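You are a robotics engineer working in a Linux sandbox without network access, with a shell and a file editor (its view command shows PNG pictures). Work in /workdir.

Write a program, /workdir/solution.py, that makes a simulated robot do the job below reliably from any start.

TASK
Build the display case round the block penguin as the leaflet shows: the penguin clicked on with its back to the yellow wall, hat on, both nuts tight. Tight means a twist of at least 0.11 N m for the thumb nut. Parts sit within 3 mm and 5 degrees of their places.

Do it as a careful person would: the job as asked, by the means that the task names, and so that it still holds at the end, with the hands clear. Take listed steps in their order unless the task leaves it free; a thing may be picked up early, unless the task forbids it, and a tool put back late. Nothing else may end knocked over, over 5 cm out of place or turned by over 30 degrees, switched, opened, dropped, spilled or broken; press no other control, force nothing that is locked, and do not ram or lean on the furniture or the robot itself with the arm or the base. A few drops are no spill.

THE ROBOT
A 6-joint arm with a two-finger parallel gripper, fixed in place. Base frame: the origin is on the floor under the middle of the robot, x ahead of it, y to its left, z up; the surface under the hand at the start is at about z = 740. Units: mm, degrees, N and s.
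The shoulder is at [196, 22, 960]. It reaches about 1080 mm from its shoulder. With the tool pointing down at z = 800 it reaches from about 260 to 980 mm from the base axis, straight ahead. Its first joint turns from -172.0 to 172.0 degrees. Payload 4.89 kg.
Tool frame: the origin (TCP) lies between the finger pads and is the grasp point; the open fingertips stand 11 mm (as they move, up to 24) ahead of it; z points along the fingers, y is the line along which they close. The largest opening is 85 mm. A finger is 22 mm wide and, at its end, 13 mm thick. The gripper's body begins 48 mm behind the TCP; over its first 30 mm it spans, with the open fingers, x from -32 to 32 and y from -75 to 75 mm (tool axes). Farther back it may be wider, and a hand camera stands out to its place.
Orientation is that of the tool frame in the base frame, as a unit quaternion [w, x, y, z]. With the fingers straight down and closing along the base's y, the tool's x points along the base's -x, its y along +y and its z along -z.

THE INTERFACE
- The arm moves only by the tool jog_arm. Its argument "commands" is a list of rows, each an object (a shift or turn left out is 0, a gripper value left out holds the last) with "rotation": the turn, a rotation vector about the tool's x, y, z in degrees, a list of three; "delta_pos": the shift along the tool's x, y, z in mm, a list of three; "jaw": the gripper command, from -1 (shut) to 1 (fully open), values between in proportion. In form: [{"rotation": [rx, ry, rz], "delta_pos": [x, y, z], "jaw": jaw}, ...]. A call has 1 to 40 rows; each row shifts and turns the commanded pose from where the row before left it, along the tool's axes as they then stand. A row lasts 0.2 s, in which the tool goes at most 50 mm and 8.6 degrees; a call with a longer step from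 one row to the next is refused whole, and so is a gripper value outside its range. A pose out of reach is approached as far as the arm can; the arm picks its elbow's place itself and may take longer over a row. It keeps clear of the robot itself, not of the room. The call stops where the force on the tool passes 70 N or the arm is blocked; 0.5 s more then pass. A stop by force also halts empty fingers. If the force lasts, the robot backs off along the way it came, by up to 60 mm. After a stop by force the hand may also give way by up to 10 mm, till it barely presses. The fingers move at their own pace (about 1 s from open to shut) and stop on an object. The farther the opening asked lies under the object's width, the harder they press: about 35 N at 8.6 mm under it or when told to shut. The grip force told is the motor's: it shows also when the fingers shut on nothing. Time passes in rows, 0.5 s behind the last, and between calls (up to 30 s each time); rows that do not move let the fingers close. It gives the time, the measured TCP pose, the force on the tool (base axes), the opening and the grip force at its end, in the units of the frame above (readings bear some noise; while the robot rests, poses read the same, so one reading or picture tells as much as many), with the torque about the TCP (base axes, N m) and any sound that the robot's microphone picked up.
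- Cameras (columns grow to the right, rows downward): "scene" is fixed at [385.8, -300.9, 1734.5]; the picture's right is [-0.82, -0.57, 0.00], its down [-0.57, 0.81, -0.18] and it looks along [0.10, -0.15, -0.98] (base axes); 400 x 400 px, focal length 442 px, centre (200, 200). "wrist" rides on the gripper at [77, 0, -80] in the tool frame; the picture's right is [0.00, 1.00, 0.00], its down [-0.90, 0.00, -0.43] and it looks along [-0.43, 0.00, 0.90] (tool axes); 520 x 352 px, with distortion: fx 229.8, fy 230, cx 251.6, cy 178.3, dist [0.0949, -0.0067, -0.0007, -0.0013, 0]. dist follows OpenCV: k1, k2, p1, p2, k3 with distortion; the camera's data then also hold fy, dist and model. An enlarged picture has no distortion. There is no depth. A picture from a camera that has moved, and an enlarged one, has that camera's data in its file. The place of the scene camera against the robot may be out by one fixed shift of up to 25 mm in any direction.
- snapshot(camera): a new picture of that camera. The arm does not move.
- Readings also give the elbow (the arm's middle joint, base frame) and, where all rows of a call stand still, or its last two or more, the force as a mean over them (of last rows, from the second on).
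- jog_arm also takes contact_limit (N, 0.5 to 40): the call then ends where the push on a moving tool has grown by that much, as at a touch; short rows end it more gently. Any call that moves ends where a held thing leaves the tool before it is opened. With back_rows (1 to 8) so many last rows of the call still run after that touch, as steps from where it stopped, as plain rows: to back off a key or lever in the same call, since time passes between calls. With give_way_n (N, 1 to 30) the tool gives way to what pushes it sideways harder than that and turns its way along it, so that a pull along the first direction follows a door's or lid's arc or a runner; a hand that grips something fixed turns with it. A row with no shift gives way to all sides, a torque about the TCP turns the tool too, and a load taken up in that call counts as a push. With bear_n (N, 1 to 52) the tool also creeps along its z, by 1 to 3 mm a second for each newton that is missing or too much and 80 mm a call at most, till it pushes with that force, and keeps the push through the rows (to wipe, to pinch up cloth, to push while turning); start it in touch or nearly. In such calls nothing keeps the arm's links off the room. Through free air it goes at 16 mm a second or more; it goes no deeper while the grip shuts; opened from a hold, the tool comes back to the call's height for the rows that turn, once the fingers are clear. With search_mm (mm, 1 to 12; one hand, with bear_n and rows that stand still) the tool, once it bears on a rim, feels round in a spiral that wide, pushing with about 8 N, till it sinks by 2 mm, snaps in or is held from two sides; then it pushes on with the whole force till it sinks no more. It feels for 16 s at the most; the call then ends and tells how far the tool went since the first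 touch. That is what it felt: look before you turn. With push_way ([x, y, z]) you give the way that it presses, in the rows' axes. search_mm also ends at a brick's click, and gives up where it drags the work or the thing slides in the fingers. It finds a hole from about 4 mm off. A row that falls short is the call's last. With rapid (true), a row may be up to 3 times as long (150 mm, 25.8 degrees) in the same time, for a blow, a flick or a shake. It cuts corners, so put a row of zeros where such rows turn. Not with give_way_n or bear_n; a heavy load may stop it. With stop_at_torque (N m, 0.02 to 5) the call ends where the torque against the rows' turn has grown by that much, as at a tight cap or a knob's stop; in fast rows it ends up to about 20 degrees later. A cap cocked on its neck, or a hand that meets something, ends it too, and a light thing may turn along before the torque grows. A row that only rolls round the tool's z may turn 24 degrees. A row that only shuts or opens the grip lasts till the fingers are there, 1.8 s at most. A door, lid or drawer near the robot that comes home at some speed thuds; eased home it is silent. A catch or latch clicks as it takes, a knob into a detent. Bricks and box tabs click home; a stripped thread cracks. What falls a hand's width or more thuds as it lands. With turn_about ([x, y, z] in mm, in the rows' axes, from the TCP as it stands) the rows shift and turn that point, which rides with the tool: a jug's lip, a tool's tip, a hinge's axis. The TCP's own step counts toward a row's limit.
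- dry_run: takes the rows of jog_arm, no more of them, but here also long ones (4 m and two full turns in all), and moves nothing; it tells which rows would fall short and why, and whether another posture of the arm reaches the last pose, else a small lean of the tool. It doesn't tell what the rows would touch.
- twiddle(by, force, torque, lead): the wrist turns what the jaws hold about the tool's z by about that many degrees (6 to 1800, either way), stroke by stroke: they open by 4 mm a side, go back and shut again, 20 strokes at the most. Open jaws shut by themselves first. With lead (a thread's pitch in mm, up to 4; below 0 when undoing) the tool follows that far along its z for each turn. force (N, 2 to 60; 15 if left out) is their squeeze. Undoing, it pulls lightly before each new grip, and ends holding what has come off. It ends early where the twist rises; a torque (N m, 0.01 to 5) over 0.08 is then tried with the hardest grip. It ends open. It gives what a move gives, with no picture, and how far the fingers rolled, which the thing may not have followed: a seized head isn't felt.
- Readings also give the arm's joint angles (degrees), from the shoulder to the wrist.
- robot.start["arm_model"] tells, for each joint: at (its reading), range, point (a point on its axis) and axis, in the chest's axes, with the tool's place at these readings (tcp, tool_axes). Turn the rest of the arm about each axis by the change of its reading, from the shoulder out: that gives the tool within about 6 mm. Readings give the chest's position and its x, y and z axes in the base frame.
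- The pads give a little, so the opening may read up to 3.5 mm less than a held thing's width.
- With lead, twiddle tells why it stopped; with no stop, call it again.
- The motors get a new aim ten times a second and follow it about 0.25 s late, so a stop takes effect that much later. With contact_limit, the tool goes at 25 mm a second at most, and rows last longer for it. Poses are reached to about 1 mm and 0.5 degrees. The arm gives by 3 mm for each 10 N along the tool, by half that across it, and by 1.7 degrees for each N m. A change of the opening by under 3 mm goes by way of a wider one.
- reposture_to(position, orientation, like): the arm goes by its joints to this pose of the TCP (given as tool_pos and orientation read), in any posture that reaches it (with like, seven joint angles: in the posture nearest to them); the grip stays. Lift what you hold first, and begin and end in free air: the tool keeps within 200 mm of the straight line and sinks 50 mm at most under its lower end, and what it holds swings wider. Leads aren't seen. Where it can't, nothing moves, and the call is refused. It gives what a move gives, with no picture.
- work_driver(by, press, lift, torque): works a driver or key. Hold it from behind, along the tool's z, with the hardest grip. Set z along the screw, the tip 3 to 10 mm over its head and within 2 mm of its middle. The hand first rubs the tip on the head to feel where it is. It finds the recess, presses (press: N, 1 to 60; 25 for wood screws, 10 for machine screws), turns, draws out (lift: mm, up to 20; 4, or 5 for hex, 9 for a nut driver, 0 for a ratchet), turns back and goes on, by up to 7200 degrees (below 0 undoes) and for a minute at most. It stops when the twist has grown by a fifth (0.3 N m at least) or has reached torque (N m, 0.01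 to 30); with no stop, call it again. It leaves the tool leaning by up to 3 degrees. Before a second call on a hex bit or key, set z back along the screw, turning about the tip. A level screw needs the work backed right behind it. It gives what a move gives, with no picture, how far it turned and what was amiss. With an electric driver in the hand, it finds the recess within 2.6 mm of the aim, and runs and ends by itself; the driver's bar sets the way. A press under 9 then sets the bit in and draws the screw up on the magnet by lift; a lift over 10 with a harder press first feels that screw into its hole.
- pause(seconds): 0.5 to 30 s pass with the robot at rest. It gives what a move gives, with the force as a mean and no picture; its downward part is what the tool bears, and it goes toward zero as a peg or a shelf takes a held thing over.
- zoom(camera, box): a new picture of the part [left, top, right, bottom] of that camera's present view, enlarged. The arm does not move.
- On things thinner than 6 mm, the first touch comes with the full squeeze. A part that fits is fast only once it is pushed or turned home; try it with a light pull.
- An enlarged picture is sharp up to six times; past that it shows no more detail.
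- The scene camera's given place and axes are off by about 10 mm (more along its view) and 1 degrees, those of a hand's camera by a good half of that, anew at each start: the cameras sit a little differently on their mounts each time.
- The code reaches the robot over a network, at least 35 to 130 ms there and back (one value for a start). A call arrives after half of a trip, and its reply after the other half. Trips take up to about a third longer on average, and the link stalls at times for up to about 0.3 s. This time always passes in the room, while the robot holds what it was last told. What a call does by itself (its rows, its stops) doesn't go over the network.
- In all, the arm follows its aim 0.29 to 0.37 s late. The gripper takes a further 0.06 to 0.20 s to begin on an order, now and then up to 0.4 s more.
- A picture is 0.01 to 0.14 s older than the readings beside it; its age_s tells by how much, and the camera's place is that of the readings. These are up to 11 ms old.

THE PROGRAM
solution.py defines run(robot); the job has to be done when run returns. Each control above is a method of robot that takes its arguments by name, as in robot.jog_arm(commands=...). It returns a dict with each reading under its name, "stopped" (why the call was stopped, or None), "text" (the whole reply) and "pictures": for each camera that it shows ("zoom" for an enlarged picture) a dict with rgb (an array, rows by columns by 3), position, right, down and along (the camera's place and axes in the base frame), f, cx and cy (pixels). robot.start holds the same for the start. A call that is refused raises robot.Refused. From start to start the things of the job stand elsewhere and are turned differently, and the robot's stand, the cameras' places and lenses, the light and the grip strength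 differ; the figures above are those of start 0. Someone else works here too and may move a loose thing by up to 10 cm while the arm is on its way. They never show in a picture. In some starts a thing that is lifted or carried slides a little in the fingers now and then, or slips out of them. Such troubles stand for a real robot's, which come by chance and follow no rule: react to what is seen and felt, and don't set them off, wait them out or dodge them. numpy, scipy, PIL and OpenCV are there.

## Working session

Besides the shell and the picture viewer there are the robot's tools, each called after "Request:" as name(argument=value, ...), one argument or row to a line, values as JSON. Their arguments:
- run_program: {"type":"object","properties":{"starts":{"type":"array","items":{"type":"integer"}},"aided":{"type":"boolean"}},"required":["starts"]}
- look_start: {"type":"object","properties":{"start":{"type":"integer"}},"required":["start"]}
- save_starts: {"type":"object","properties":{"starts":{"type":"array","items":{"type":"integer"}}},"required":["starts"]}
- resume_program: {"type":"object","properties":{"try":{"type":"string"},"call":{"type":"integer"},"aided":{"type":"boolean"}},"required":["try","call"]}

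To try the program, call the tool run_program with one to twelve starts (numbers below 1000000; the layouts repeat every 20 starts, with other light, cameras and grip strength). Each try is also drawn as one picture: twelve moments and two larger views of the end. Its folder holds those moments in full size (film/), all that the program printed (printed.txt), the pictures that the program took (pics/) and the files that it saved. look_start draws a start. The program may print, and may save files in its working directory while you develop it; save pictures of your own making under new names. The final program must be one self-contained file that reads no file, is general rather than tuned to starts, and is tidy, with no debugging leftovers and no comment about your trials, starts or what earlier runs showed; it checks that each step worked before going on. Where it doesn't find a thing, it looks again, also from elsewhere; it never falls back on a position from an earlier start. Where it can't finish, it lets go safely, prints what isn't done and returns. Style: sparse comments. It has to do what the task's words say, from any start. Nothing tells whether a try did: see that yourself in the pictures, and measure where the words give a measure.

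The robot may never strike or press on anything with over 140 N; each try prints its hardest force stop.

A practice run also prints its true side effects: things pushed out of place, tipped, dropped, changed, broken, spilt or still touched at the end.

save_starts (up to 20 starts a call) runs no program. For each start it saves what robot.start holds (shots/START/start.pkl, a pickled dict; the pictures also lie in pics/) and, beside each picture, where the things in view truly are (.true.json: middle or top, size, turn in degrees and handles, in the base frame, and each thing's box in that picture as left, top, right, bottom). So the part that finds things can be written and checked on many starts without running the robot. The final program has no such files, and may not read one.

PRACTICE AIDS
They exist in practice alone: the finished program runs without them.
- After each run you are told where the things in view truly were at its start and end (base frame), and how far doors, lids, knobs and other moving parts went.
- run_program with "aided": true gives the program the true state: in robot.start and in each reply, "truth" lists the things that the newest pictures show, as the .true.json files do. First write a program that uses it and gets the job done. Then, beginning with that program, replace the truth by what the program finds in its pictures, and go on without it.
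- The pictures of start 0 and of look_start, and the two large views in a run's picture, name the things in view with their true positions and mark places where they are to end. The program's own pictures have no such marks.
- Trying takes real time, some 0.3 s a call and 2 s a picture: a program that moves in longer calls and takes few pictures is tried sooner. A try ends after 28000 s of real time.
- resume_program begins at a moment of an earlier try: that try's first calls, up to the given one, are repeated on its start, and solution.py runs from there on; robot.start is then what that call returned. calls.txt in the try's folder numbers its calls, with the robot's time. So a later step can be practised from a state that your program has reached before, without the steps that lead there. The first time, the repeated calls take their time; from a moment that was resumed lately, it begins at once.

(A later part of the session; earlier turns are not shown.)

Request:
run_program(
  starts=[136,137,138,139,140,142,143,144,145,146,147,148],
)

```text
start 136: the program ran to its end; ended at 1227 s after 444 calls; force stops 0; side effects: none; picture: runs/057_start136/film.png
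truly, at the start (base frame, mm): case plinth middle [556.0, -363.0, 815.0], turned 128.0 degrees; corner post middle [306.0, -395.0, 798.0], turned -137.0 degrees; corner post middle [255.0, -442.0, 798.0], turned -137.0 degrees; acrylic pane middle [587.0, -124.0, 797.0], turned -137.0 degrees; acrylic pane middle [624.0, -164.0, 797.0], turned -137.0 degrees; acrylic pane middle [661.0, -205.0, 797.0], turned -137.0 degrees; case lid middle [367.0, -507.0, 761.0], turned 118.0 degrees; block penguin middle [340.0, -362.0, 786.0], turned -54.0 degrees; red bobble hat middle [355.0, -255.0, 757.0], turned -126.0 degrees; thumb nut middle [421.0, -290.0, 755.0], turned -62.0 degrees; thumb nut middle [480.0, -248.0, 755.0], turned -170.0 degrees; case work board middle [513.0, -339.0, 754.0], turned -137.0 degrees
truly, at the end (base frame, mm): case plinth middle [556.0, -363.0, 815.0], turned 129.0 degrees; corner post middle [620.0, -369.0, 818.0], turned -49.0 degrees; corner post middle [563.0, -298.0, 818.0], turned -51.0 degrees; acrylic pane middle [591.0, -334.0, 817.0], turned -52.0 degrees; acrylic pane middle [527.0, -327.0, 817.0], turned 39.0 degrees; acrylic pane middle [584.0, -398.0, 817.0], turned -141.0 degrees; case lid middle [556.0, -362.0, 881.0], turned 39.0 degrees; block penguin middle [559.0, -360.0, 811.0], turned 129.0 degrees; thumb nut middle [621.0, -370.0, 880.0], turned -154.0 degrees; thumb nut middle [563.0, -298.0, 880.0], turned -139.0 degrees; case work board middle [513.0, -339.0, 754.0], turned -137.0 degrees; case leaflet middle [631.0, -627.0, 873.0], turned -135.0 degrees
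penguin: stopped in row 7: the held thing left the tool; the commanded pose is now the measured one
The case is built.

start 137: the program ran to its end; ended at 1076 s after 399 calls; force stops 0; side effects: none; picture: runs/057_start137/film.png
truly, at the start (base frame, mm): case plinth middle [531.0, -340.0, 815.0], turned -113.0 degrees; corner post middle [325.0, -408.0, 798.0], turned -133.0 degrees; corner post middle [277.0, -459.0, 798.0], turned -133.0 degrees; acrylic pane middle [585.0, -117.0, 797.0], turned -133.0 degrees; acrylic pane middle [625.0, -155.0, 797.0], turned -133.0 degrees; acrylic pane middle [665.0, -192.0, 797.0], turned -133.0 degrees; case lid middle [472.0, -518.0, 761.0], turned 156.0 degrees; block penguin middle [607.0, -433.0, 786.0], turned 46.0 degrees; red bobble hat middle [489.0, -141.0, 758.0], turned 23.0 degrees; thumb nut middle [376.0, -367.0, 755.0], turned -44.0 degrees; thumb nut middle [605.0, -45.0, 755.0], turned -129.0 degrees; case work board middle [528.0, -337.0, 754.0], turned -133.0 degrees
truly, at the end (base frame, mm): case plinth middle [531.0, -340.0, 815.0], turned -113.0 degrees; corner post middle [507.0, -280.0, 818.0], turned -22.0 degrees; corner post middle [470.0, -364.0, 818.0], turned -23.0 degrees; acrylic pane middle [489.0, -322.0, 817.0], turned -113.0 degrees; acrylic pane middle [512.0, -382.0, 817.0], turned -23.0 degrees; acrylic pane middle [548.0, -298.0, 817.0], turned -23.0 degrees; case lid middle [531.0, -340.0, 881.0], turned -23.0 degrees; block penguin middle [527.0, -338.0, 811.0], turned -113.0 degrees; thumb nut middle [506.0, -280.0, 880.0], turned -112.0 degrees; thumb nut middle [470.0, -364.0, 880.0], turned 46.0 degrees; case work board middle [528.0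, -337.0, 754.0], turned -133.0 degrees; case leaflet middle [734.0, -560.0, 873.0], turned -137.0 degrees
The case is built.

start 138: the program ran to its end; ended at 1167 s after 406 calls; force stops 0; side effects: none; picture: runs/057_start138/film.png
truly, at the start (base frame, mm): case plinth middle [350.0, -421.0, 815.0], turned 39.0 degrees; corner post middle [223.0, -470.0, 798.0], turned -137.0 degrees; corner post middle [171.0, -518.0, 798.0], turned -137.0 degrees; acrylic pane middle [503.0, -199.0, 797.0], turned -137.0 degrees; acrylic pane middle [540.0, -240.0, 797.0], turned -137.0 degrees; acrylic pane middle [578.0, -280.0, 797.0], turned -137.0 degrees; case lid middle [323.0, -623.0, 761.0], turned -133.0 degrees; block penguin middle [606.0, -393.0, 786.0], turned -6.0 degrees; red bobble hat middle [386.0, -525.0, 760.0], turned 16.0 degrees; thumb nut middle [485.0, -360.0, 755.0], turned 137.0 degrees; thumb nut middle [530.0, -468.0, 755.0], turned -176.0 degrees; folded yellow t-shirt middle [81.0, -724.0, 771.0], turned -134.0 degrees; folded yellow t-shirt middle [91.0, -729.0, 750.0], turned -136.0 degrees
truly, at the end (base frame, mm): case plinth middle [350.0, -421.0, 815.0], turned 39.0 degrees; case lid middle [351.0, -421.0, 881.0], turned 129.0 degrees; thumb nut middle [415.0, -427.0, 880.0], turned -66.0 degrees; thumb nut middle [343.0, -486.0, 880.0], turned 86.0 degrees; case work board middle [430.0, -415.0, 754.0], turned -137.0 degrees; case leaflet middle [705.0, -606.0, 873.0], turned -123.0 degrees
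lid: the lid is not seen where it was
The case is built.

start 139: the program ran to its end; ended at 1175 s after 412 calls; force stops 0; side effects: none; picture: runs/057_start139/film.png
truly, at the start (base frame, mm): case plinth middle [397.0, -443.0, 815.0], turned 47.0 degrees; corner post middle [193.0, -504.0, 798.0], turned -136.0 degrees; corner post middle [143.0, -552.0, 798.0], turned -136.0 degrees; acrylic pane middle [469.0, -228.0, 797.0], turned -136.0 degrees; acrylic pane middle [507.0, -267.0, 797.0], turned -136.0 degrees; acrylic pane middle [545.0, -307.0, 797.0], turned -136.0 degrees; case lid middle [366.0, -624.0, 761.0], turned -123.0 degrees; block penguin middle [191.0, -603.0, 786.0], turned 115.0 degrees; red bobble hat middle [569.0, -453.0, 760.0], turned -82.0 degrees; thumb nut middle [244.0, -572.0, 755.0], turned -41.0 degrees; thumb nut middle [231.0, -521.0, 755.0], turned -65.0 degrees
truly, at the end (base frame, mm): case plinth middle [397.0, -443.0, 815.0], turned 47.0 degrees; case lid middle [397.0, -442.0, 881.0], turned 137.0 degrees; thumb nut middle [400.0, -508.0, 880.0], turned -16.0 degrees; thumb nut middle [462.0, -440.0, 880.0], turned 151.0 degrees; case work board middle [400.0, -444.0, 754.0], turned -136.0 degrees; case leaflet middle [679.0, -594.0, 873.0], turned -133.0 degrees
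hat: the hat is not seen where it was
The case is built.

start 140: the program ran to its end; ended at 1360 s after 501 calls; force stops 0; side effects: none; picture: runs/057_start140/film.png
truly, at the start (base frame, mm): case plinth middle [463.0, -407.0, 815.0], turned 133.0 degrees; corner post middle [296.0, -499.0, 798.0], turned -135.0 degrees; corner post middle [246.0, -548.0, 798.0], turned -135.0 degrees; acrylic pane middle [567.0, -218.0, 797.0], turned -135.0 degrees; acrylic pane middle [606.0, -257.0, 797.0], turned -135.0 degrees; acrylic pane middle [644.0, -296.0, 797.0], turned -135.0 degrees; case lid middle [361.0, -682.0, 761.0], turned -147.0 degrees; block penguin middle [386.0, -505.0, 786.0], turned -123.0 degrees; red bobble hat middle [589.0, -480.0, 760.0], turned 12.0 degrees; thumb nut middle [370.0, -326.0, 747.0], turned 141.0 degrees; thumb nut middle [337.0, -440.0, 755.0], turned -36.0 degrees
truly, at the end (base frame, mm): case plinth middle [465.0, -407.0, 815.0], turned 133.0 degrees; corner post middle [530.0, -409.0, 818.0], turned -46.0 degrees; corner post middle [467.0, -342.0, 818.0], turned -45.0 degrees; case lid middle [464.0, -407.0, 881.0], turned 132.0 degrees; thumb nut middle [467.0, -342.0, 880.0], turned 85.0 degrees; thumb nut middle [530.0, -409.0, 880.0], turned 44.0 degrees; case work board middle [502.0, -436.0, 754.0], turned -135.0 degrees; case leaflet middle [748.0, -634.0, 873.0], turned -136.0 degrees
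left nut: stopped in row 7: the held thing left the tool; the commanded pose is now the measured one
The case is built.

start 142: the program ran to its end; ended at 1281 s after 485 calls; force stops 0; side effects: none; picture: runs/057_start142/film.png
truly, at the start (base frame, mm): case plinth middle [500.0, -394.0, 815.0], turned -135.0 degrees; corner post middle [334.0, -497.0, 798.0], turned -135.0 degrees; corner post middle [284.0, -547.0, 798.0], turned -135.0 degrees; acrylic pane middle [603.0, -214.0, 797.0], turned -135.0 degrees; acrylic pane middle [642.0, -253.0, 797.0], turned -135.0 degrees; acrylic pane middle [681.0, -292.0, 797.0], turned -135.0 degrees; case lid middle [428.0, -683.0, 761.0], turned -173.0 degrees; block penguin middle [622.0, -554.0, 786.0], turned 116.0 degrees; red bobble hat middle [558.0, -477.0, 760.0], turned 30.0 degrees; thumb nut middle [498.0, -531.0, 755.0], turned 16.0 degrees; thumb nut middle [725.0, -233.0, 755.0], turned -129.0 degrees; case work board middle [539.0, -433.0, 754.0], turned -135.0 degrees
truly, at the end (base frame, mm): case plinth middle [500.0, -393.0, 815.0], turned -135.0 degrees; corner post middle [500.0, -329.0, 818.0], turned -44.0 degrees; corner post middle [435.0, -394.0, 818.0], turned -45.0 degrees; case lid middle [500.0, -393.0, 881.0], turned -45.0 degrees; thumb nut middle [435.0, -393.0, 880.0], turned 69.0 degrees; thumb nut middle [500.0, -328.0, 880.0], turned 168.0 degrees; case work board middle [539.0, -433.0, 754.0], turned -135.0 degrees
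lid: stopped in row 8: the held thing left the tool; the commanded pose is now the measured one
left nut: the left nut is not seen where it was
The case is built.

start 143: the program ran to its end; ended at 1342 s after 484 calls; force stops 0; side effects: none; picture: runs/057_start143/film.png
truly, at the start (base frame, mm): case plinth middle [637.0, -474.0, 815.0], turned 93.0 degrees; corner post middle [365.0, -496.0, 798.0], turned -135.0 degrees; corner post middle [315.0, -546.0, 798.0], turned -135.0 degrees; acrylic pane middle [636.0, -216.0, 797.0], turned -135.0 degrees; acrylic pane middle [675.0, -256.0, 797.0], turned -135.0 degrees; acrylic pane middle [714.0, -295.0, 797.0], turned -135.0 degrees; case lid middle [427.0, -658.0, 761.0], turned 147.0 degrees; block penguin middle [540.0, -577.0, 786.0], turned 126.0 degrees; red bobble hat middle [452.0, -448.0, 760.0], turned -132.0 degrees; thumb nut middle [500.0, -302.0, 755.0], turned -59.0 degrees; thumb nut middle [424.0, -396.0, 755.0], turned 48.0 degrees; folded yellow t-shirt middle [188.0, -760.0, 771.0], turned -134.0 degrees; folded yellow t-shirt middle [197.0, -764.0, 750.0], turned -136.0 degrees
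truly, at the end (base frame, mm): case plinth middle [637.0, -473.0, 815.0], turned 93.0 degrees; case lid middle [637.0, -473.0, 881.0], turned 3.0 degrees; thumb nut middle [681.0, -425.0, 880.0], turned -160.0 degrees; thumb nut middle [686.0, -517.0, 880.0], turned -12.0 degrees; case work board middle [570.0, -434.0, 754.0], turned -135.0 degrees; case leaflet middle [781.0, -632.0, 873.0], turned -138.0 degrees
penguin: the penguin is not seen where it was
left pane: stopped in row 7: the held thing left the tool; the commanded pose is now the measured one
left nut: stopped in row 8: the held thing left the tool; the commanded pose is now the measured one
The case is built.

start 144: the program ran to its end; ended at 1111 s after 388 calls; force stops 0; side effects: none; picture: runs/057_start144/film.png
truly, at the start (base frame, mm): case plinth middle [477.0, -371.0, 815.0], turned -69.0 degrees; corner post middle [284.0, -515.0, 798.0], turned -135.0 degrees; corner post middle [235.0, -564.0, 798.0], turned -135.0 degrees; acrylic pane middle [555.0, -234.0, 797.0], turned -135.0 degrees; acrylic pane middle [594.0, -273.0, 797.0], turned -135.0 degrees; acrylic pane middle [633.0, -312.0, 797.0], turned -135.0 degrees; case lid middle [453.0, -619.0, 761.0], turned 32.0 degrees; block penguin middle [352.0, -490.0, 786.0], turned -67.0 degrees; red bobble hat middle [709.0, -317.0, 760.0], turned -135.0 degrees; thumb nut middle [594.0, -474.0, 755.0], turned -137.0 degrees; thumb nut middle [710.0, -438.0, 755.0], turned -4.0 degrees; case work board middle [490.0, -452.0, 754.0], turned -135.0 degrees; folded yellow t-shirt middle [117.0, -760.0, 771.0], turned -134.0 degrees
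truly, at the end (base frame, mm): case plinth middle [477.0, -371.0, 815.0], turned -69.0 degrees; case lid middle [477.0, -371.0, 881.0], turned -69.0 degrees; thumb nut middle [451.0, -431.0, 880.0], turned 121.0 degrees; thumb nut middle [418.0, -345.0, 880.0], turned -11.0 degrees; case work board middle [490.0, -452.0, 754.0], turned -135.0 degrees; case leaflet middle [657.0, -687.0, 873.0], turned -138.0 degrees
The case is built.

start 145: the program ran to its end; ended at 1174 s after 426 calls; force stops 0; side effects: none; picture: runs/057_start145/film.png
truly, at the start (base frame, mm): case plinth middle [410.0, -269.0, 815.0], turned 107.0 degrees; corner post middle [276.0, -348.0, 798.0], turned -136.0 degrees; corner post middle [225.0, -396.0, 798.0], turned -136.0 degrees; acrylic pane middle [552.0, -73.0, 797.0], turned -136.0 degrees; acrylic pane middle [590.0, -113.0, 797.0], turned -136.0 degrees; acrylic pane middle [628.0, -153.0, 797.0], turned -136.0 degrees; case lid middle [372.0, -528.0, 761.0], turned 83.0 degrees; block penguin middle [488.0, -434.0, 786.0], turned 69.0 degrees; red bobble hat middle [592.0, -289.0, 760.0], turned -42.0 degrees; thumb nut middle [678.0, -252.0, 755.0], turned 56.0 degrees; thumb nut middle [466.0, -136.0, 755.0], turned 157.0 degrees; folded yellow t-shirt middle [117.0, -618.0, 771.0], turned -134.0 degrees; folded yellow t-shirt middle [127.0, -623.0, 750.0], turned -136.0 degrees; crumpled yellow t-shirt middle [319.0, -796.0, 773.0]
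truly, at the end (base frame, mm): case plinth middle [410.0, -268.0, 815.0], turned 107.0 degrees; case lid middle [409.0, -269.0, 881.0], turned 17.0 degrees; thumb nut middle [467.0, -298.0, 880.0], turned -47.0 degrees; thumb nut middle [440.0, -211.0, 880.0], turned 46.0 degrees; case work board middle [482.0, -289.0, 754.0], turned -136.0 degrees; case leaflet middle [694.0, -486.0, 873.0], turned -134.0 degrees
hat: the hat is not seen where it was
The case is built.

start 146: the program ran to its end; ended at 1037 s after 304 calls; force stops 0; side effects: case post2 on the floor; picture: runs/057_start146/film.png
truly, at the start (base frame, mm): case plinth middle [570.0, -435.0, 815.0], turned -143.0 degrees; corner post middle [354.0, -562.0, 798.0], turned -137.0 degrees; corner post middle [303.0, -609.0, 798.0], turned -137.0 degrees; acrylic pane middle [635.0, -291.0, 797.0], turned -137.0 degrees; acrylic pane middle [672.0, -331.0, 797.0], turned -137.0 degrees; acrylic pane middle [710.0, -372.0, 797.0], turned -137.0 degrees; case lid middle [493.0, -689.0, 761.0], turned 57.0 degrees; block penguin middle [269.0, -657.0, 782.0], turned -49.0 degrees; red bobble hat middle [428.0, -406.0, 758.0], turned 7.0 degrees; thumb nut middle [753.0, -409.0, 755.0], turned -50.0 degrees; thumb nut middle [598.0, -598.0, 755.0], turned -85.0 degrees
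truly, at the end (base frame, mm): case plinth middle [570.0, -435.0, 815.0], turned -143.0 degrees; corner post middle [580.0, -370.0, 818.0], turned -53.0 degrees; corner post middle [-4.0, -250.0, 9.0], turned -157.0 degrees; acrylic pane middle [635.0, -291.0, 797.0], turned -137.0 degrees; acrylic pane middle [672.0, -331.0, 797.0], turned -137.0 degrees; acrylic pane middle [710.0, -372.0, 797.0], turned -137.0 degrees; case lid middle [493.0, -689.0, 761.0], turned 57.0 degrees; block penguin middle [568.0, -431.0, 811.0], turned -143.0 degrees; red bobble hat middle [570.0, -435.0, 851.0], turned -53.0 degrees; thumb nut middle [753.0, -409.0, 755.0], turned -50.0 degrees; thumb nut middle [598.0, -598.0, 755.0], turned -85.0 degrees; case work board middle [562.0, -506.0, 754.0], turned -137.0 degrees; case leaflet middle [743.0, -758.0, 873.0], turned -134.0 degrees
right post: stopped in row 9: the held thing left the tool; the commanded pose is now the measured one
Stopped: the right post was not found. Not done: right post, left pane, right pane, front pane, lid, left nut, right nut

start 147: the program ran to its end; ended at 1270 s after 449 calls; force stops 0; side effects: none; picture: runs/057_start147/film.png
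truly, at the start (base frame, mm): case plinth middle [422.0, -308.0, 815.0], turned -124.0 degrees; corner post middle [240.0, -399.0, 798.0], turned -137.0 degrees; corner post middle [189.0, -446.0, 798.0], turned -137.0 degrees; acrylic pane middle [519.0, -126.0, 797.0], turned -137.0 degrees; acrylic pane middle [556.0, -167.0, 797.0], turned -137.0 degrees; acrylic pane middle [594.0, -207.0, 797.0], turned -137.0 degrees; case lid middle [365.0, -513.0, 761.0], turned -138.0 degrees; block penguin middle [224.0, -535.0, 786.0], turned 30.0 degrees; red bobble hat middle [604.0, -103.0, 760.0], turned 159.0 degrees; thumb nut middle [684.0, -251.0, 755.0], turned -84.0 degrees; thumb nut middle [548.0, -363.0, 755.0], turned 18.0 degrees; case work board middle [447.0, -342.0, 754.0], turned -137.0 degrees; case leaflet middle [643.0, -587.0, 873.0], turned -129.0 degrees
truly, at the end (base frame, mm): case plinth middle [421.0, -307.0, 815.0], turned -124.0 degrees; corner post middle [409.0, -243.0, 818.0], turned -36.0 degrees; corner post middle [358.0, -320.0, 818.0], turned -32.0 degrees; acrylic pane middle [384.0, -281.0, 817.0], turned 56.0 degrees; acrylic pane middle [447.0, -269.0, 817.0], turned 146.0 degrees; case lid middle [421.0, -306.0, 881.0], turned 56.0 degrees; block penguin middle [418.0, -305.0, 811.0], turned -124.0 degrees; thumb nut middle [409.0, -243.0, 880.0], turned -152.0 degrees; thumb nut middle [357.0, -320.0, 880.0], turned 103.0 degrees; case work board middle [447.0, -342.0, 754.0], turned -137.0 degrees; case leaflet middle [643.0, -587.0, 873.0], turned -129.0 degrees
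hat: stopped in row 8: the held thing left the tool; the commanded pose is now the measured one
The case is built.

start 148: the program ran to its end; ended at 1168 s after 426 calls; force stops 0; side effects: none; picture: runs/057_start148/film.png
truly, at the start (base frame, mm): case plinth middle [434.0, -372.0, 815.0], turned -30.0 degrees; corner post middle [284.0, -489.0, 798.0], turned -138.0 degrees; corner post middle [232.0, -537.0, 798.0], turned -138.0 degrees; acrylic pane middle [566.0, -220.0, 797.0], turned -138.0 degrees; acrylic pane middle [603.0, -261.0, 797.0], turned -138.0 degrees; acrylic pane middle [640.0, -301.0, 797.0], turned -138.0 degrees; case lid middle [285.0, -616.0, 761.0], turned 47.0 degrees; block penguin middle [379.0, -687.0, 786.0], turned 149.0 degrees; red bobble hat middle [709.0, -301.0, 760.0], turned -30.0 degrees; thumb nut middle [483.0, -566.0, 755.0], turned 136.0 degrees; thumb nut middle [627.0, -393.0, 755.0], turned -130.0 degrees; folded yellow t-shirt middle [117.0, -760.0, 771.0], turned -134.0 degrees; folded yellow t-shirt middle [127.0, -764.0, 750.0], turned -136.0 degrees
truly, at the end (base frame, mm): case plinth middle [434.0, -372.0, 815.0], turned -30.0 degrees; case lid middle [435.0, -372.0, 881.0], turned 61.0 degrees; thumb nut middle [451.0, -435.0, 880.0], turned 22.0 degrees; thumb nut middle [372.0, -390.0, 880.0], turned 122.0 degrees; case work board middle [491.0, -435.0, 754.0], turned -138.0 degrees; case leaflet middle [622.0, -738.0, 873.0], turned -137.0 degrees
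lid: stopped in row 8: the held thing left the tool; the commanded pose is now the measured one
The case is built.
```

View /workdir/runs/057_start146/film.png

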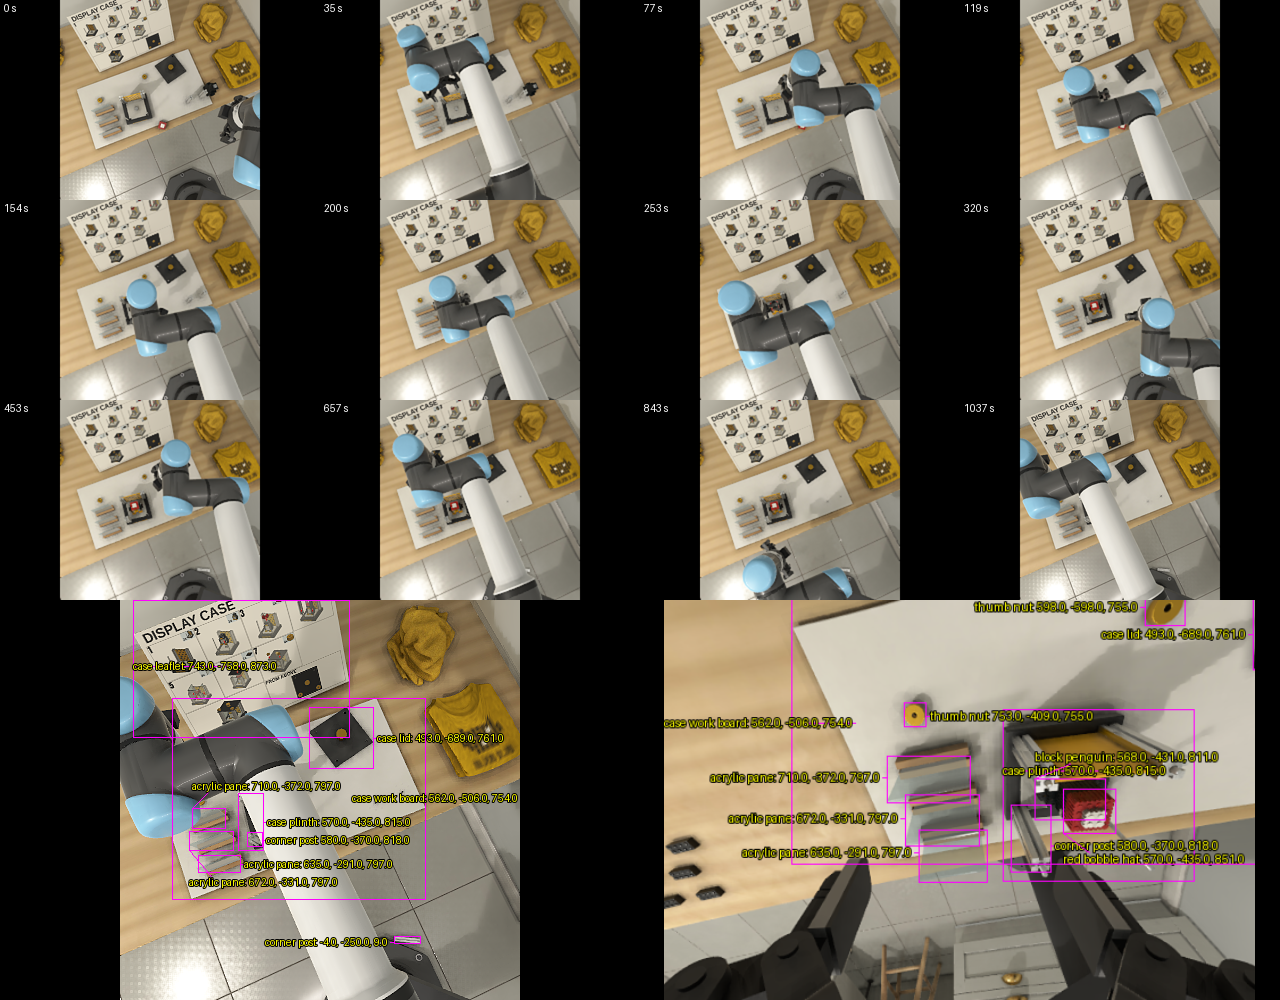

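```bash
cd /workdir && ls runs/057_start146 && ls runs/057_start146/film && sed -n 130,200p runs/057_start146/calls.txt | cut -c1-220
```

```text
calls.txt
film
film.png
pics
printed.txt
solution.py
00_0s.png
01_35s.png
02_77s.png
03_119s.png
04_154s.png
05_200s.png
06_253s.png
07_320s.png
08_453s.png
09_657s.png
10_843s.png
11_1037s.png
130 291.3 s jog_arm
131 291.3 s zoom
132 292.3 s jog_arm
133 296.0 s jog_arm
134 296.1 s zoom
135 298.0 s jog_arm
136 299.9 s jog_arm
137 303.4 s jog_arm
138 303.5 s zoom
139 307.2 s jog_arm
140 309.1 s jog_arm
141 309.2 s zoom
142 311.6 s jog_arm
143 314.1 s jog_arm
144 316.5 s jog_arm
145 317.7 s jog_arm
146 319.7 s jog_arm
147 319.8 s zoom
148 320.8 s jog_arm
149 323.8 s jog_arm
150 323.8 s zoom
151 324.8 s jog_arm
152 328.4 s jog_arm
153 328.4 s zoom
154 359.3 s jog_arm
155 365.1 s jog_arm
156 365.2 s zoom
157 366.1 s jog_arm
158 369.7 s jog_arm
159 369.7 s zoom
160 387.7 s jog_arm
161 389.9 s jog_arm
162 389.9 s zoom
163 390.9 s jog_arm
164 394.5 s jog_arm
165 394.6 s zoom
166 395.5 s jog_arm
167 399.1 s jog_arm
168 399.1 s zoom
169 420.0 s jog_arm
170 424.3 s jog_arm
171 424.4 s zoom
172 425.4 s jog_arm
173 428.3 s jog_arm
174 428.3 s zoom
175 452.6 s jog_arm
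176 454.1 s jog_arm
177 454.1 s zoom
178 455.1 s jog_arm
179 458.7 s jog_arm
180 458.7 s zoom
181 459.7 s jog_arm
182 462.6 s jog_arm
183 462.6 s zoom
184 488.9 s jog_arm
185 494.1 s jog_arm
186 494.2 s zoom
187 495.1 s jog_arm
188 498.1 s jog_arm
189 498.1 s zoom
190 523.0 s jog_arm
191 525.6 s jog_arm
192 525.6 s zoom
193 526.6 s jog_arm
194 529.5 s jog_arm
195 529.6 s zoom
196 530.5 s jog_arm
197 535.7 s jog_arm
198 535.8 s zoom
199 554.6 s jog_arm
200 556.7 s jog_arm
```

```bash
cd /workdir && wc -l src/*.py && grep -n "^def \|^class \|    def " src/*.py | cut -c1-150
```

```text
  161 src/a_geom.py
  119 src/b_models.py
  187 src/c_fit.py
  192 src/d_find.py
  159 src/e_arm.py
  442 src/f_bench.py
  595 src/g_job.py
 1855 total
src/a_geom.py:20:def rot(v):
src/a_geom.py:24:def rotvec(R):
src/a_geom.py:28:def frame(p=(0, 0, 0), R=None):
src/a_geom.py:36:def shift(x=0.0, y=0.0, z=0.0):
src/a_geom.py:40:def turn(x=0.0, y=0.0, z=0.0):
src/a_geom.py:44:def inv(T):
src/a_geom.py:48:def apply(T, P):
src/a_geom.py:52:def unit(v):
src/a_geom.py:56:def wrap(a, period=360.0):
src/a_geom.py:60:def yaw_of(T):
src/a_geom.py:64:def tilt_of(T):
src/a_geom.py:68:def gap(A, B):
src/a_geom.py:72:def lattice(xs, ys):
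src/a_geom.py:76:class Solid:
src/a_geom.py:79:    def __init__(self, points, colour, creases=False, edges=True):
src/a_geom.py:90:def box(x, y, z, colour=None, bevel=0.0, **options):
src/a_geom.py:98:def lathe(x, y, profile, colour, sides=24, **options):
src/a_geom.py:103:class Model:
src/a_geom.py:104:    def __init__(self, solids, step=2.0):
src/a_geom.py:127:    def surface(self, spacing):
src/a_geom.py:144:    def skin(self):
src/a_geom.py:149:    def depth(self, P):
src/a_geom.py:153:    def cast(self, eye, P, grow=0.0):
src/b_models.py:11:def colour_step(front, behind):
src/b_models.py:22:def post_solids(x=0.0, y=0.0, z=0.0):
src/b_models.py:28:def rod(x, y, top):
src/b_models.py:66:def surroundings(leaflet=(0.0, 0.0), bare=(STRIP, 0.0)):
src/b_models.py:81:def tip_reach(opening):
src/b_models.py:87:def hand_model(opening, with_camera=True):
src/b_models.py:108:def clearance(model, T, things, enough=12.0):
src/c_fit.py:5:class View:
src/c_fit.py:8:    def __init__(self, picture, camera, opening):
src/c_fit.py:16:    def hand(self):
src/c_fit.py:20:    def pose(self):
src/c_fit.py:24:    def eye(self):
src/c_fit.py:27:    def project(self, P):
src/c_fit.py:31:    def rays(self, uv):
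src/c_fit.py:35:    def on_plane(self, uv, z):
src/c_fit.py:39:    def inside(self, uv, margin=2):
src/c_fit.py:43:    def unhidden(self, P, others=()):
src/c_fit.py:50:def stated_pose(picture):
src/c_fit.py:55:def sample(image, uv):
src/c_fit.py:60:def visible_edges(model, T, view, others, ground):
src/c_fit.py:86:class Profiles:
src/c_fit.py:89:    def __init__(self, model, T, view, reach, pivot, others, ground):
src/c_fit.py:116:class Fit:
src/c_fit.py:117:    def __init__(self, T, share, count):
src/c_fit.py:121:    def good(self, share=0.6, count=25):
src/c_fit.py:124:    def merit(self):
src/c_fit.py:128:def best_shift(J, strength, offsets, sigma):
src/c_fit.py:145:def nearest_peaks(strength, offsets, expected, width):
src/c_fit.py:154:def fit_edges(model, T, views, sigma, reach=3.0, pivot=np.eye(4), others=(), ground='board', calibrate=False):
src/d_find.py:9:def ramp(x, zero, one):
src/d_find.py:13:def guess_white(view):
src/d_find.py:20:def silhouette(view, points, grow=0):
src/d_find.py:31:class Shades:
src/d_find.py:34:    def __init__(self, view, white, known=(), held=()):
src/d_find.py:69:    def blurred(self, shade, size):
src/d_find.py:74:    def pixels(self, X):
src/d_find.py:81:def match_board(shades, middle):
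src/d_find.py:100:class Appearance:
src/d_find.py:103:    def __init__(self, model):
src/d_find.py:119:    def rim(model, way, count=24):
src/d_find.py:132:def likeness(model, poses, shades):
src/d_find.py:156:def polish(model, T, shades, sigma, rounds=6):
src/d_find.py:172:def search(model, attitudes, spots, shades, count, tilt=0.0):
src/e_arm.py:9:class Failed(Exception):
src/e_arm.py:13:class Stuck(Exception):
src/e_arm.py:17:class Moved(Failed):
src/e_arm.py:21:def facing(p, heading, pitch=0.0):
src/e_arm.py:26:def raised(T, dz):
src/e_arm.py:30:def lean_of(T):
src/e_arm.py:34:def jaw_for(opening):
src/e_arm.py:38:class Arm:
src/e_arm.py:39:    def __init__(self, robot):
src/e_arm.py:48:    def read(self, reply):
src/e_arm.py:56:    def azimuth(self, p, way):
src/e_arm.py:61:    def unrolled(self, p, way):
src/e_arm.py:68:    def links(self, T):
src/e_arm.py:73:    def roll(self, T):
src/e_arm.py:76:    def stretch(self, T):
src/e_arm.py:82:    def reaches(self, T):
src/e_arm.py:85:    def rows(self, start, goal, step):
src/e_arm.py:94:    def move(self, *poses, step=40.0, settle=1, opening=None, **options):
src/e_arm.py:110:    def grip(self, opening):
src/e_arm.py:114:class Camera:
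src/e_arm.py:117:    def __init__(self, robot, arm):
src/e_arm.py:124:    def mount(self):
src/e_arm.py:127:    def pose_for(self, target, distance, heading, pitch=0.0):
src/e_arm.py:132:    def preview(self, hand, opening):
src/e_arm.py:137:    def shoot(self, points=None, margin=6.0):
src/f_bench.py:15:def attitudes(model, fallen):
src/f_bench.py:21:def level_pivot(model, T):
src/f_bench.py:26:def distance(model, T, U):
src/f_bench.py:30:class Part:
src/f_bench.py:31:    def __init__(self, name, model, seat=None, entry=0.0):
src/f_bench.py:37:    def lose(self, near=None):
src/f_bench.py:41:class Bench:
src/f_bench.py:42:    def __init__(self, robot):
src/f_bench.py:58:    def things(self, *without):
src/f_bench.py:62:    def load(self, hand):
src/f_bench.py:65:    def blockers(self, hand, *without):
src/f_bench.py:68:    def set_pose(self, part, T):
src/f_bench.py:75:    def case(self):
src/f_bench.py:78:    def stations(self, model):
src/f_bench.py:83:    def aloft(self, T, extra=0.0):
src/f_bench.py:91:    def possible(self, T, opening):
src/f_bench.py:93:        def clear(P, U):
src/f_bench.py:100:    def first_possible(self, poses):
src/f_bench.py:103:    def travel(self, goal, opening=None):
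src/f_bench.py:111:    def view_pose(self, target, heading, pitch, distance=200.0):
src/f_bench.py:116:    def look(self, T, points=None, margin=6.0):
src/f_bench.py:120:    def sight(self, hand, opening, model, T, others):
src/f_bench.py:123:    def close_views(self, model, T, points, margin, part=None, count=2):
src/f_bench.py:139:    def find_board(self):
src/f_bench.py:158:    def wide_views(self, attempt, xs=(-220, 0, 220)):
src/f_bench.py:167:    def spots(self, xs, ys):
src/f_bench.py:173:    def spots_round(self, middle, reach, step, fallen):
src/f_bench.py:180:    def shades(self, views, known):
src/f_bench.py:183:    def shape(self, part):
src/f_bench.py:189:    def ways(self, part):
src/f_bench.py:194:    def survey(self, views, missing=None, not_at=()):
src/f_bench.py:216:    def above_ground(self, model, T):
src/f_bench.py:221:    def rest(self, model, T, slack=1.0):
src/f_bench.py:231:    def variants(self, model, T):
src/f_bench.py:243:    def measure(self, part, starts, views, rough=False):
src/f_bench.py:259:    def convincing(self, part, fit):
src/f_bench.py:265:    def best_of(self, part, found, views):
src/f_bench.py:267:        def rank(fit):
src/f_bench.py:283:    def examine(self, part, just_seen=False):
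src/f_bench.py:302:    def hunt(self, part, middle):
src/f_bench.py:314:    def track_plinth(self, views):
src/f_bench.py:327:    def locate(self, part):
src/f_bench.py:349:    def find_leaflet(self):
src/f_bench.py:362:    def find_clutter(self, part):
src/f_bench.py:375:    def look_round(self, part):
src/f_bench.py:390:    def swap(self, part):
src/f_bench.py:397:    def calibrate(self, wide):
src/f_bench.py:427:    def reset_parts(self):
src/f_bench.py:432:    def take_stock(self):
src/g_job.py:5:class Pinch:
src/g_job.py:8:    def __init__(self, headings, width, half, span, tips, asides=(), cost=0.0, base=np.eye(4)):
src/g_job.py:32:class Grip:
src/g_job.py:35:    def __init__(self, pose, width, cost, loose=False):
src/g_job.py:40:def grips(model):
src/g_job.py:57:def edge_grips():
src/g_job.py:67:def twins(model, T):
src/g_job.py:75:def overlap(model, hold, width):
src/g_job.py:80:class Choice:
src/g_job.py:81:    def __init__(self, merit, opening, T=None, grip=None):
src/g_job.py:86:class Job(Bench):
src/g_job.py:87:    def __init__(self, robot):
src/g_job.py:94:    def room(self, part, hand, T, width, margins, enough):
src/g_job.py:116:    def seats(self, part):
src/g_job.py:120:    def free_spots(self, part):
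src/g_job.py:130:    def parking(self, part):
src/g_job.py:137:    def better_lies(self, part):
src/g_job.py:145:    def best_goal(self, part, hold, width, goals, on_plinth=False):
src/g_job.py:166:    def shuns(self, hand):
src/g_job.py:169:    def best_grip(self, part, pose, goals, on_plinth=False):
src/g_job.py:185:    def loose_grip(self, part):
src/g_job.py:202:    def plan(self, part):
src/g_job.py:213:    def pick(self, part, choice):
src/g_job.py:255:    def close_gently(self, width):
src/g_job.py:264:    def freedom(self, part, way):
src/g_job.py:271:    def drag(self, part):
src/g_job.py:290:    def holding(self):
src/g_job.py:293:    def fit_hold(self, view, T, sigma, reach):
src/g_job.py:297:    def check_hold(self, view, doubt=False):
src/g_job.py:313:    def observe(self, doubt=False):
src/g_job.py:323:    def offset(self, place):
src/g_job.py:327:    def height(self, place):
src/g_job.py:330:    def line_up(self, place, height, doubt):
src/g_job.py:339:    def sink(self, place, height, limit):
src/g_job.py:344:    def click_home(self, place):
src/g_job.py:353:    def slide_home(self, part, place):
src/g_job.py:360:        def lean(angle, height):
src/g_job.py:373:    def enter(self, part, place):
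src/g_job.py:391:    def insert(self, part, goal):
src/g_job.py:404:    def release(self, opening):
src/g_job.py:412:    def set_down(self, part):
src/g_job.py:435:    def lay_down(self, part):
src/g_job.py:445:    def round_nut(self, part, roll):
src/g_job.py:450:    def tighten(self, part):
src/g_job.py:464:    def seen_at_seat(self, part):
src/g_job.py:477:    def inspect(self, part):
src/g_job.py:486:    def square(self, post):
src/g_job.py:504:    def recover(self, part):
src/g_job.py:514:    def attempt(self, part):
src/g_job.py:551:    def persist(self, step, part, tries):
src/g_job.py:569:    def assemble(self, part):
src/g_job.py:576:    def let_go(self):
src/g_job.py:585:def run(robot):
```

```bash
cd /workdir && ls runs/057_start146/pics | sed -n 60,110p | tr '\n' ' '; for n in 141 147 150 153; do cat runs/057_start146/pics/${n}_zoom.json | tr -d '\n ' | cut -c1-400; echo; done
```

```text
119_zoom.png 123_zoom.json 123_zoom.png 126_zoom.json 126_zoom.png 131_zoom.json 131_zoom.png 134_zoom.json 134_zoom.png 140_zoom.json 140_zoom.png 142_zoom.json 142_zoom.png 152_zoom.json 152_zoom.png 156_zoom.json 156_zoom.png 159_zoom.json 159_zoom.png 162_zoom.json 162_zoom.png 167_zoom.json 167_zoom.png 170_zoom.json 170_zoom.png 177_zoom.json 177_zoom.png 180_zoom.json 180_zoom.png 183_zoom.json 183_zoom.png 187_zoom.json 187_zoom.png 190_zoom.json 190_zoom.png 194_zoom.json 194_zoom.png 197_zoom.json 197_zoom.png 200_zoom.json 200_zoom.png 204_zoom.json 204_zoom.png 207_zoom.json 207_zoom.png 211_zoom.json 211_zoom.png 214_zoom.json 214_zoom.png 217_zoom.json 217_zoom.png 


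cat: runs/057_start146/pics/141_zoom.json: No such file or directory
cat: runs/057_start146/pics/147_zoom.json: No such file or directory
cat: runs/057_start146/pics/150_zoom.json: No such file or directory
cat: runs/057_start146/pics/153_zoom.json: No such file or directory
```

```bash
cd /workdir && cat src/e_arm.py && sed -n 1,140p src/f_bench.py
```

```text
# ---------------------------------------------------------------- the arm and its camera

DOWN = frame(R=np.diag([-1.0, 1.0, -1.0]))
WRIST_BACK, WRIST_RANGE, SPAN = 242.0, 168.0, 797.0


class Failed(Exception):
    pass


class Stuck(Exception):
    """Trying again would not help."""


class Moved(Failed):
    """The plinth is not where it was."""


def facing(p, heading, pitch=0.0):
    """The hand pointing down with its camera looking along heading; pitch raises the view."""
    return shift(*p) @ turn(z=heading) @ DOWN @ turn(y=-pitch)


def raised(T, dz):
    return shift(z=dz) @ T


def lean_of(T):
    return np.degrees(np.arccos(np.clip(-T[2, 2], -1, 1)))


def jaw_for(opening):
    return float(np.clip(opening / 42.5 - 1, -1, 1))


class Arm:
    def __init__(self, robot):
        self.robot = robot
        self.read(robot.start)
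        self.aim = self.at.copy()
        model = robot.start['arm_model']
        self.pivot = np.array(model['point'][0][:2])
        self.side = (np.array(model['tcp'][:2]) - self.pivot) @ model['axis'][1][:2]
        self.shoulder_height = robot.start['chest position'][2]

    def read(self, reply):
        w, x, y, z = reply['orientation']
        self.at = frame(reply['tool_pos'], Rotation.from_quat([x, y, z, w]).as_matrix())
        self.opening, self.stopped = reply['grip_width'], reply['stopped']
        self.force, self.squeeze = np.array(reply.get('mean force', reply['force'])), reply['grip_force']
        self.heard = str(reply.get('heard') or '')
        return reply

    def azimuth(self, p, way):
        """The first joint's angle for the hand at p, pointing that way."""
        x, y = (p - WRIST_BACK * way)[:2] - self.pivot
        return np.arctan2(y, x) - np.arcsin(np.clip(self.side / np.hypot(x, y), -1, 1))

    def unrolled(self, p, way):
        """The hand at p, pointing that way, with the last joint at zero."""
        angle = self.azimuth(p, way)
        axis = np.array([-np.sin(angle), np.cos(angle), 0])
        along = unit(axis - way * (axis @ way))
        return frame(p, np.c_[np.cross(along, way), along, way])

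    def links(self, T):
        """The wrist and the forearm's end, with their poses."""
        U, angle = self.unrolled(T[:3, 3], T[:3, 2]), self.azimuth(T[:3, 3], T[:3, 2])
        return [(WRIST, U), (FOREARM, shift(*apply(U, [100, 0, -WRIST_BACK])) @ turn(z=np.degrees(angle)))]

    def roll(self, T):
        return yaw_of(inv(self.unrolled(T[:3, 3], T[:3, 2])) @ T)

    def stretch(self, T):
        """How far the arm's upper two links have to span."""
        wrist = apply(self.unrolled(T[:3, 3], T[:3, 2]), [100, 0, -WRIST_BACK])
        out = np.sqrt(max(((wrist[:2] - self.pivot) ** 2).sum() - self.side ** 2, 0))
        return np.hypot(out, wrist[2] - self.shoulder_height)

    def reaches(self, T):
        return abs(self.roll(T)) < WRIST_RANGE and 200 < self.stretch(T) < SPAN

    def rows(self, start, goal, step):
        """Rows along a straight line, on which the last joint keeps within its range."""
        ends = np.array([[*T[:3, 3], *T[:3, 2], self.roll(T)] for T in (start, goal)])
        for count in itertools.count(int(max(gap(start, goal) / step, np.ptp(ends[:, 6]) / 12)) + 1):
            poses = [self.unrolled(s[:3], unit(s[3:6])) @ turn(z=s[6]) for s in np.linspace(*ends, count + 1)]
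            steps = [inv(a) @ b for a, b in zip(poses, poses[1:])]
            if max(np.linalg.norm(rotvec(D)) for D in steps) < 8.4:
                return [dict(delta_pos=D[:3, 3].tolist(), rotation=rotvec(D).tolist()) for D in steps]

    def move(self, *poses, step=40.0, settle=1, opening=None, **options):
        """Goes through the poses; False if the arm was stopped on the way."""
        rows = [row for a, b in zip((self.aim, *poses), poses) for row in self.rows(a, b, step)]
        rows += [{}] * settle
        if opening is not None:
            rows[0]['jaw'] = jaw_for(opening)
        heard = ''
        for i in range(0, len(rows), 40):
            self.read(self.robot.jog_arm(commands=rows[i:i + 40], **options))
            heard += self.heard
            if self.stopped:
                break
        self.heard = heard
        self.aim = self.at.copy() if self.stopped or 'bear_n' in options else poses[-1].copy()
        return not self.stopped

    def grip(self, opening):
        self.read(self.robot.jog_arm(commands=[dict(jaw=jaw_for(opening)), {}, {}]))


class Camera:
    """The wrist camera: on_hand is its stated mount, error what calibration adds to that."""

    def __init__(self, robot, arm):
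        self.robot, self.arm = robot, arm
        self.lens = robot.start['pictures']['wrist']
        self.on_hand, self.readings = inv(arm.at) @ stated_pose(self.lens), 1
        self.error, self.blank = np.eye(4), View(self.lens, self, arm.opening)

    @property
    def mount(self):
        return self.on_hand @ self.error

    def pose_for(self, target, distance, heading, pitch=0.0):
        """The hand's pose that puts the target on the camera's axis."""
        T = facing((0, 0, 0), heading, pitch)
        return shift(*(target - apply(T @ self.mount, [0, 0, distance]))) @ T

    def preview(self, hand, opening):
        view = copy.copy(self.blank)
        view.stated, view.opening = hand @ self.on_hand, opening
        return view

    def shoot(self, points=None, margin=6.0):
        """An enlarged picture that takes in these points, or the whole view."""
        lens, arm = self.lens, self.arm
        size = np.array(lens['rgb'].shape[1::-1], float)
        low, high = 0 * size, size
        if points is not None:
            X = apply(inv(arm.at @ self.mount), points)
            X[:, 2] = np.maximum(X[:, 2], 20)
            xy = X[:, :2] / X[:, 2:]
            r2 = np.minimum((xy ** 2).sum(1, keepdims=True), 2)
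            uv = xy * (1 + lens['dist'][0] * r2 + lens['dist'][1] * r2 ** 2) * lens['f'] + [lens['cx'], lens['cy']]
            pad = margin * lens['f'] / X[:, 2:]
            low, high = np.clip((uv - pad).min(0), 0, size), np.clip((uv + pad).max(0), 0, size)
        half = size / 2 * np.clip(((high - low) / size).max(), 1 / 6, 0.96)
        middle = np.clip((low + high) / 2, half, size - half)
        reply = self.robot.zoom(camera='wrist', box=[int(round(v)) for v in (*(middle - half), *(middle + half))])
        view = View(reply['pictures']['zoom'], self, arm.opening)
        if self.readings < 12:
            self.readings += 1
            D = inv(view.hand) @ arm.at
            self.on_hand = frame(-D[:3, 3] / self.readings, rot(-rotvec(D) / self.readings)) @ self.on_hand
        arm.aim = view.hand  # a picture tells the hand's pose more finely than the arm's readings do
        return view


# ---------------------------------------------------------------- keeping track of what is where

ALOFT, OPEN = 175.0, 85
SYMMETRY = {PLINTH: 360, PENGUIN: 360, HAT: 90, POST: 90, PANE: 180, LID: 90, NUT: 15}
FALLS = {PLINTH: [], HAT: [(90, 0), (180, 0), (150, 0)],
         PENGUIN: [(0, 90), (0, -90), (180, 0)] + [(s * tilt, 0) for s in (-1, 1) for tilt in (65, 90, 115)],
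         POST: [(90, 0), (70, 0), (45, 0), (20, 0)], PANE: [(0, 90)] + [(tilt, 0) for tilt in range(15, 91, 15)],
         LID: [(25, 0), (-25, 0), (0, 25), (0, -25), (160, 0)], NUT: [(90, 0), (180, 0)]}
SEARCH_ORDER = [LID, PLINTH, HAT, PENGUIN, NUT, POST, PANE]
FAINT, LEAST_SHARE = (POST, PANE), {POST: 0.72, PANE: 0.72, PENGUIN: 0.57, HAT: 0.4}


def attitudes(model, fallen):
    """The ways the model may stand, and with fallen also lie or lean."""
    return ([rot([0, 0, yaw]) for yaw in range(0, SYMMETRY[model], 15)]
            + [rot([0, 0, yaw]) @ rot([*tilt, 0]) for tilt in FALLS[model] * fallen for yaw in range(0, 360, 15)])


def level_pivot(model, T):
    """The model's middle with the base's axes, in the model's frame."""
    return inv(T) @ shift(*apply(T, model.centre))


def distance(model, T, U):
    return np.linalg.norm((T - U) @ [*model.centre, 1])


class Part:
    def __init__(self, name, model, seat=None, entry=0.0):
        """seat is its place on the plinth, entry the height above that at which it engages."""
        self.name, self.model, self.seat, self.entry = name, model, seat, entry
        self.T = self.near = self.doubted = None
        self.placed = self.fallen = False

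    def lose(self, near=None):
        self.T, self.near, self.fallen = None, apply(self.T, self.model.centre) if near is None else near, True


class Bench:
    def __init__(self, robot):
        self.robot, self.arm = robot, Arm(robot)
        self.camera = Camera(robot, self.arm)
        self.plinth = Part('plinth', PLINTH)
        sides = dict(left=-CORNER, right=CORNER)
        self.parts = [
            Part('penguin', PENGUIN, shift(z=FLOOR + 1), PEG), Part('hat', HAT, shift(z=FLOOR + 1 + HEAD), PEG),
            *[Part(f'{side} post', POST, shift(x, -CORNER, BASE), ROD_TOP - BASE) for side, x in sides.items()],
            *[Part(f'{side} pane', PANE, shift(x, 0, BASE) @ turn(z=90), POST_TOP - BASE) for side, x in sides.items()],
            Part('front pane', PANE, shift(0, -CORNER, BASE), POST_TOP - BASE),
            Part('lid', LID, shift(z=POST_TOP), ROD_TOP - POST_TOP),
            *[Part(f'{side} nut', NUT, shift(x, -CORNER, LID_TOP), ROD_TOP - LID_TOP) for side, x in sides.items()]]
        self.lid = self.parts[-3]
        self.board, self.white, self.limits, self.keep_out = None, None, {}, surroundings()
        self.held = self.hold = None

    def things(self, *without):
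        return [(RACKS, self.board)] + [(p.model, p.T) for p in (self.plinth, *self.parts)
                                        if p.T is not None and p is not self.held and p not in without]

    def load(self, hand):
        return [(self.held.model, hand @ self.hold)] if self.held else []

    def blockers(self, hand, *without):
        return [t for t in self.things(*without) + self.load(hand) * (self.held not in without) if t[0] is not PANE]

    def set_pose(self, part, T):
        if part is self.plinth and part.T is not None:
            for p in self.parts:
                if p.T is not None and np.abs((inv(part.T) @ p.T)[:2, 3]).max() < 55:
                    p.T = T @ inv(part.T) @ p.T
        part.T = T

    def case(self):
        return CLOSED if self.lid.placed else PLINTH

    def stations(self, model):
        return [self.board @ shift(*p) for p in {POST: PINS, PANE: SLOTS}.get(model, [])]

    # ------------------------------------------------------------ getting about

    def aloft(self, T, extra=0.0):
        lowest = min(apply(U, m.corners)[:, 2].min() for m, U in [(hand_model(0), T), *self.load(T)])
        T = raised(T, max(0, self.board[2, 3] + ALOFT + extra - lowest))
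        for _ in range(12):
            if self.arm.stretch(T) > SPAN:
                T = shift(*-10 * unit(T[:2, 3])) @ T
        return T

    def possible(self, T, opening):
        """Whether the arm reaches the pose and keeps off the table and what stands round the board."""
        def clear(P, U):
            return (self.keep_out.depth(apply(inv(self.board) @ U, P)).min(0) > [2.3, 2.3, 5, 5, 5, 5]).all()

        hand = hand_model(opening)
        return (clear(hand.corners, T) and self.arm.reaches(T) and clear(hand.skin, T)
                and all(clear(link.corners, U) for link, U in self.arm.links(T)))

    def first_possible(self, poses):
        return itertools.islice((T for T in poses if self.possible(T, OPEN)), 1)

    def travel(self, goal, opening=None):
        arm = self.arm
        extra = 25.0 * (arm.aim[:3, 2] @ goal[:3, 2] < 0.9 and self.held is not None)
        up, over = self.aloft(arm.aim, extra), self.aloft(goal, extra)
        if not (arm.move(up, step=20, settle=0) and arm.move(over, settle=3, opening=opening)
                and (gap(over, goal) < 0.1 or arm.move(goal, step=5, contact_limit=8))):
            raise Failed(arm.stopped)

    def view_pose(self, target, heading, pitch, distance=200.0):
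        T = self.camera.pose_for(target, distance, heading, pitch)
        way = (T @ self.camera.mount)[:3, 2]
        return shift(*way * (self.aloft(T)[2, 3] - T[2, 3] + 0.2) / way[2]) @ T

    def look(self, T, points=None, margin=6.0):
        self.travel(T, None if self.held else OPEN)
        return self.camera.shoot(points, margin)

    def sight(self, hand, opening, model, T, others):
        return len(visible_edges(model, T, self.camera.preview(hand, opening), others, 'board')[0])

    def close_views(self, model, T, points, margin, part=None, count=2):
        """Pictures of the model's place from ways that differ and are little hidden."""
        opening, middle = round(self.arm.opening) if self.held else OPEN, apply(T, model.centre)
        poses = [self.view_pose(middle, heading, pitch) for heading in range(0, 360, 30) for pitch in (-14, 6)]
        poses = [U for U in poses if self.possible(U, opening)]
        seen = np.array([self.sight(U, opening, model, T, self.blockers(U, part)) for U in poses], float)
        views = []
        while len(views) < count and poses:
            rolls = np.array([abs(self.arm.roll(U) - self.arm.roll(self.arm.aim)) for U in poses])
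            views.append(self.look(poses[np.argmax(seen * (1 - rolls / 900))], points, margin))
            other = [(U @ self.camera.mount)[:3, 2] @ views[-1].pose[:3, 2] < 0.88 for U in poses]
            poses, seen = list(itertools.compress(poses, other)), seen[other]
        return views

    # ------------------------------------------------------------ finding things

    def find_board(self):
        scene, level = self.robot.start['pictures']['scene'], 748.0
```

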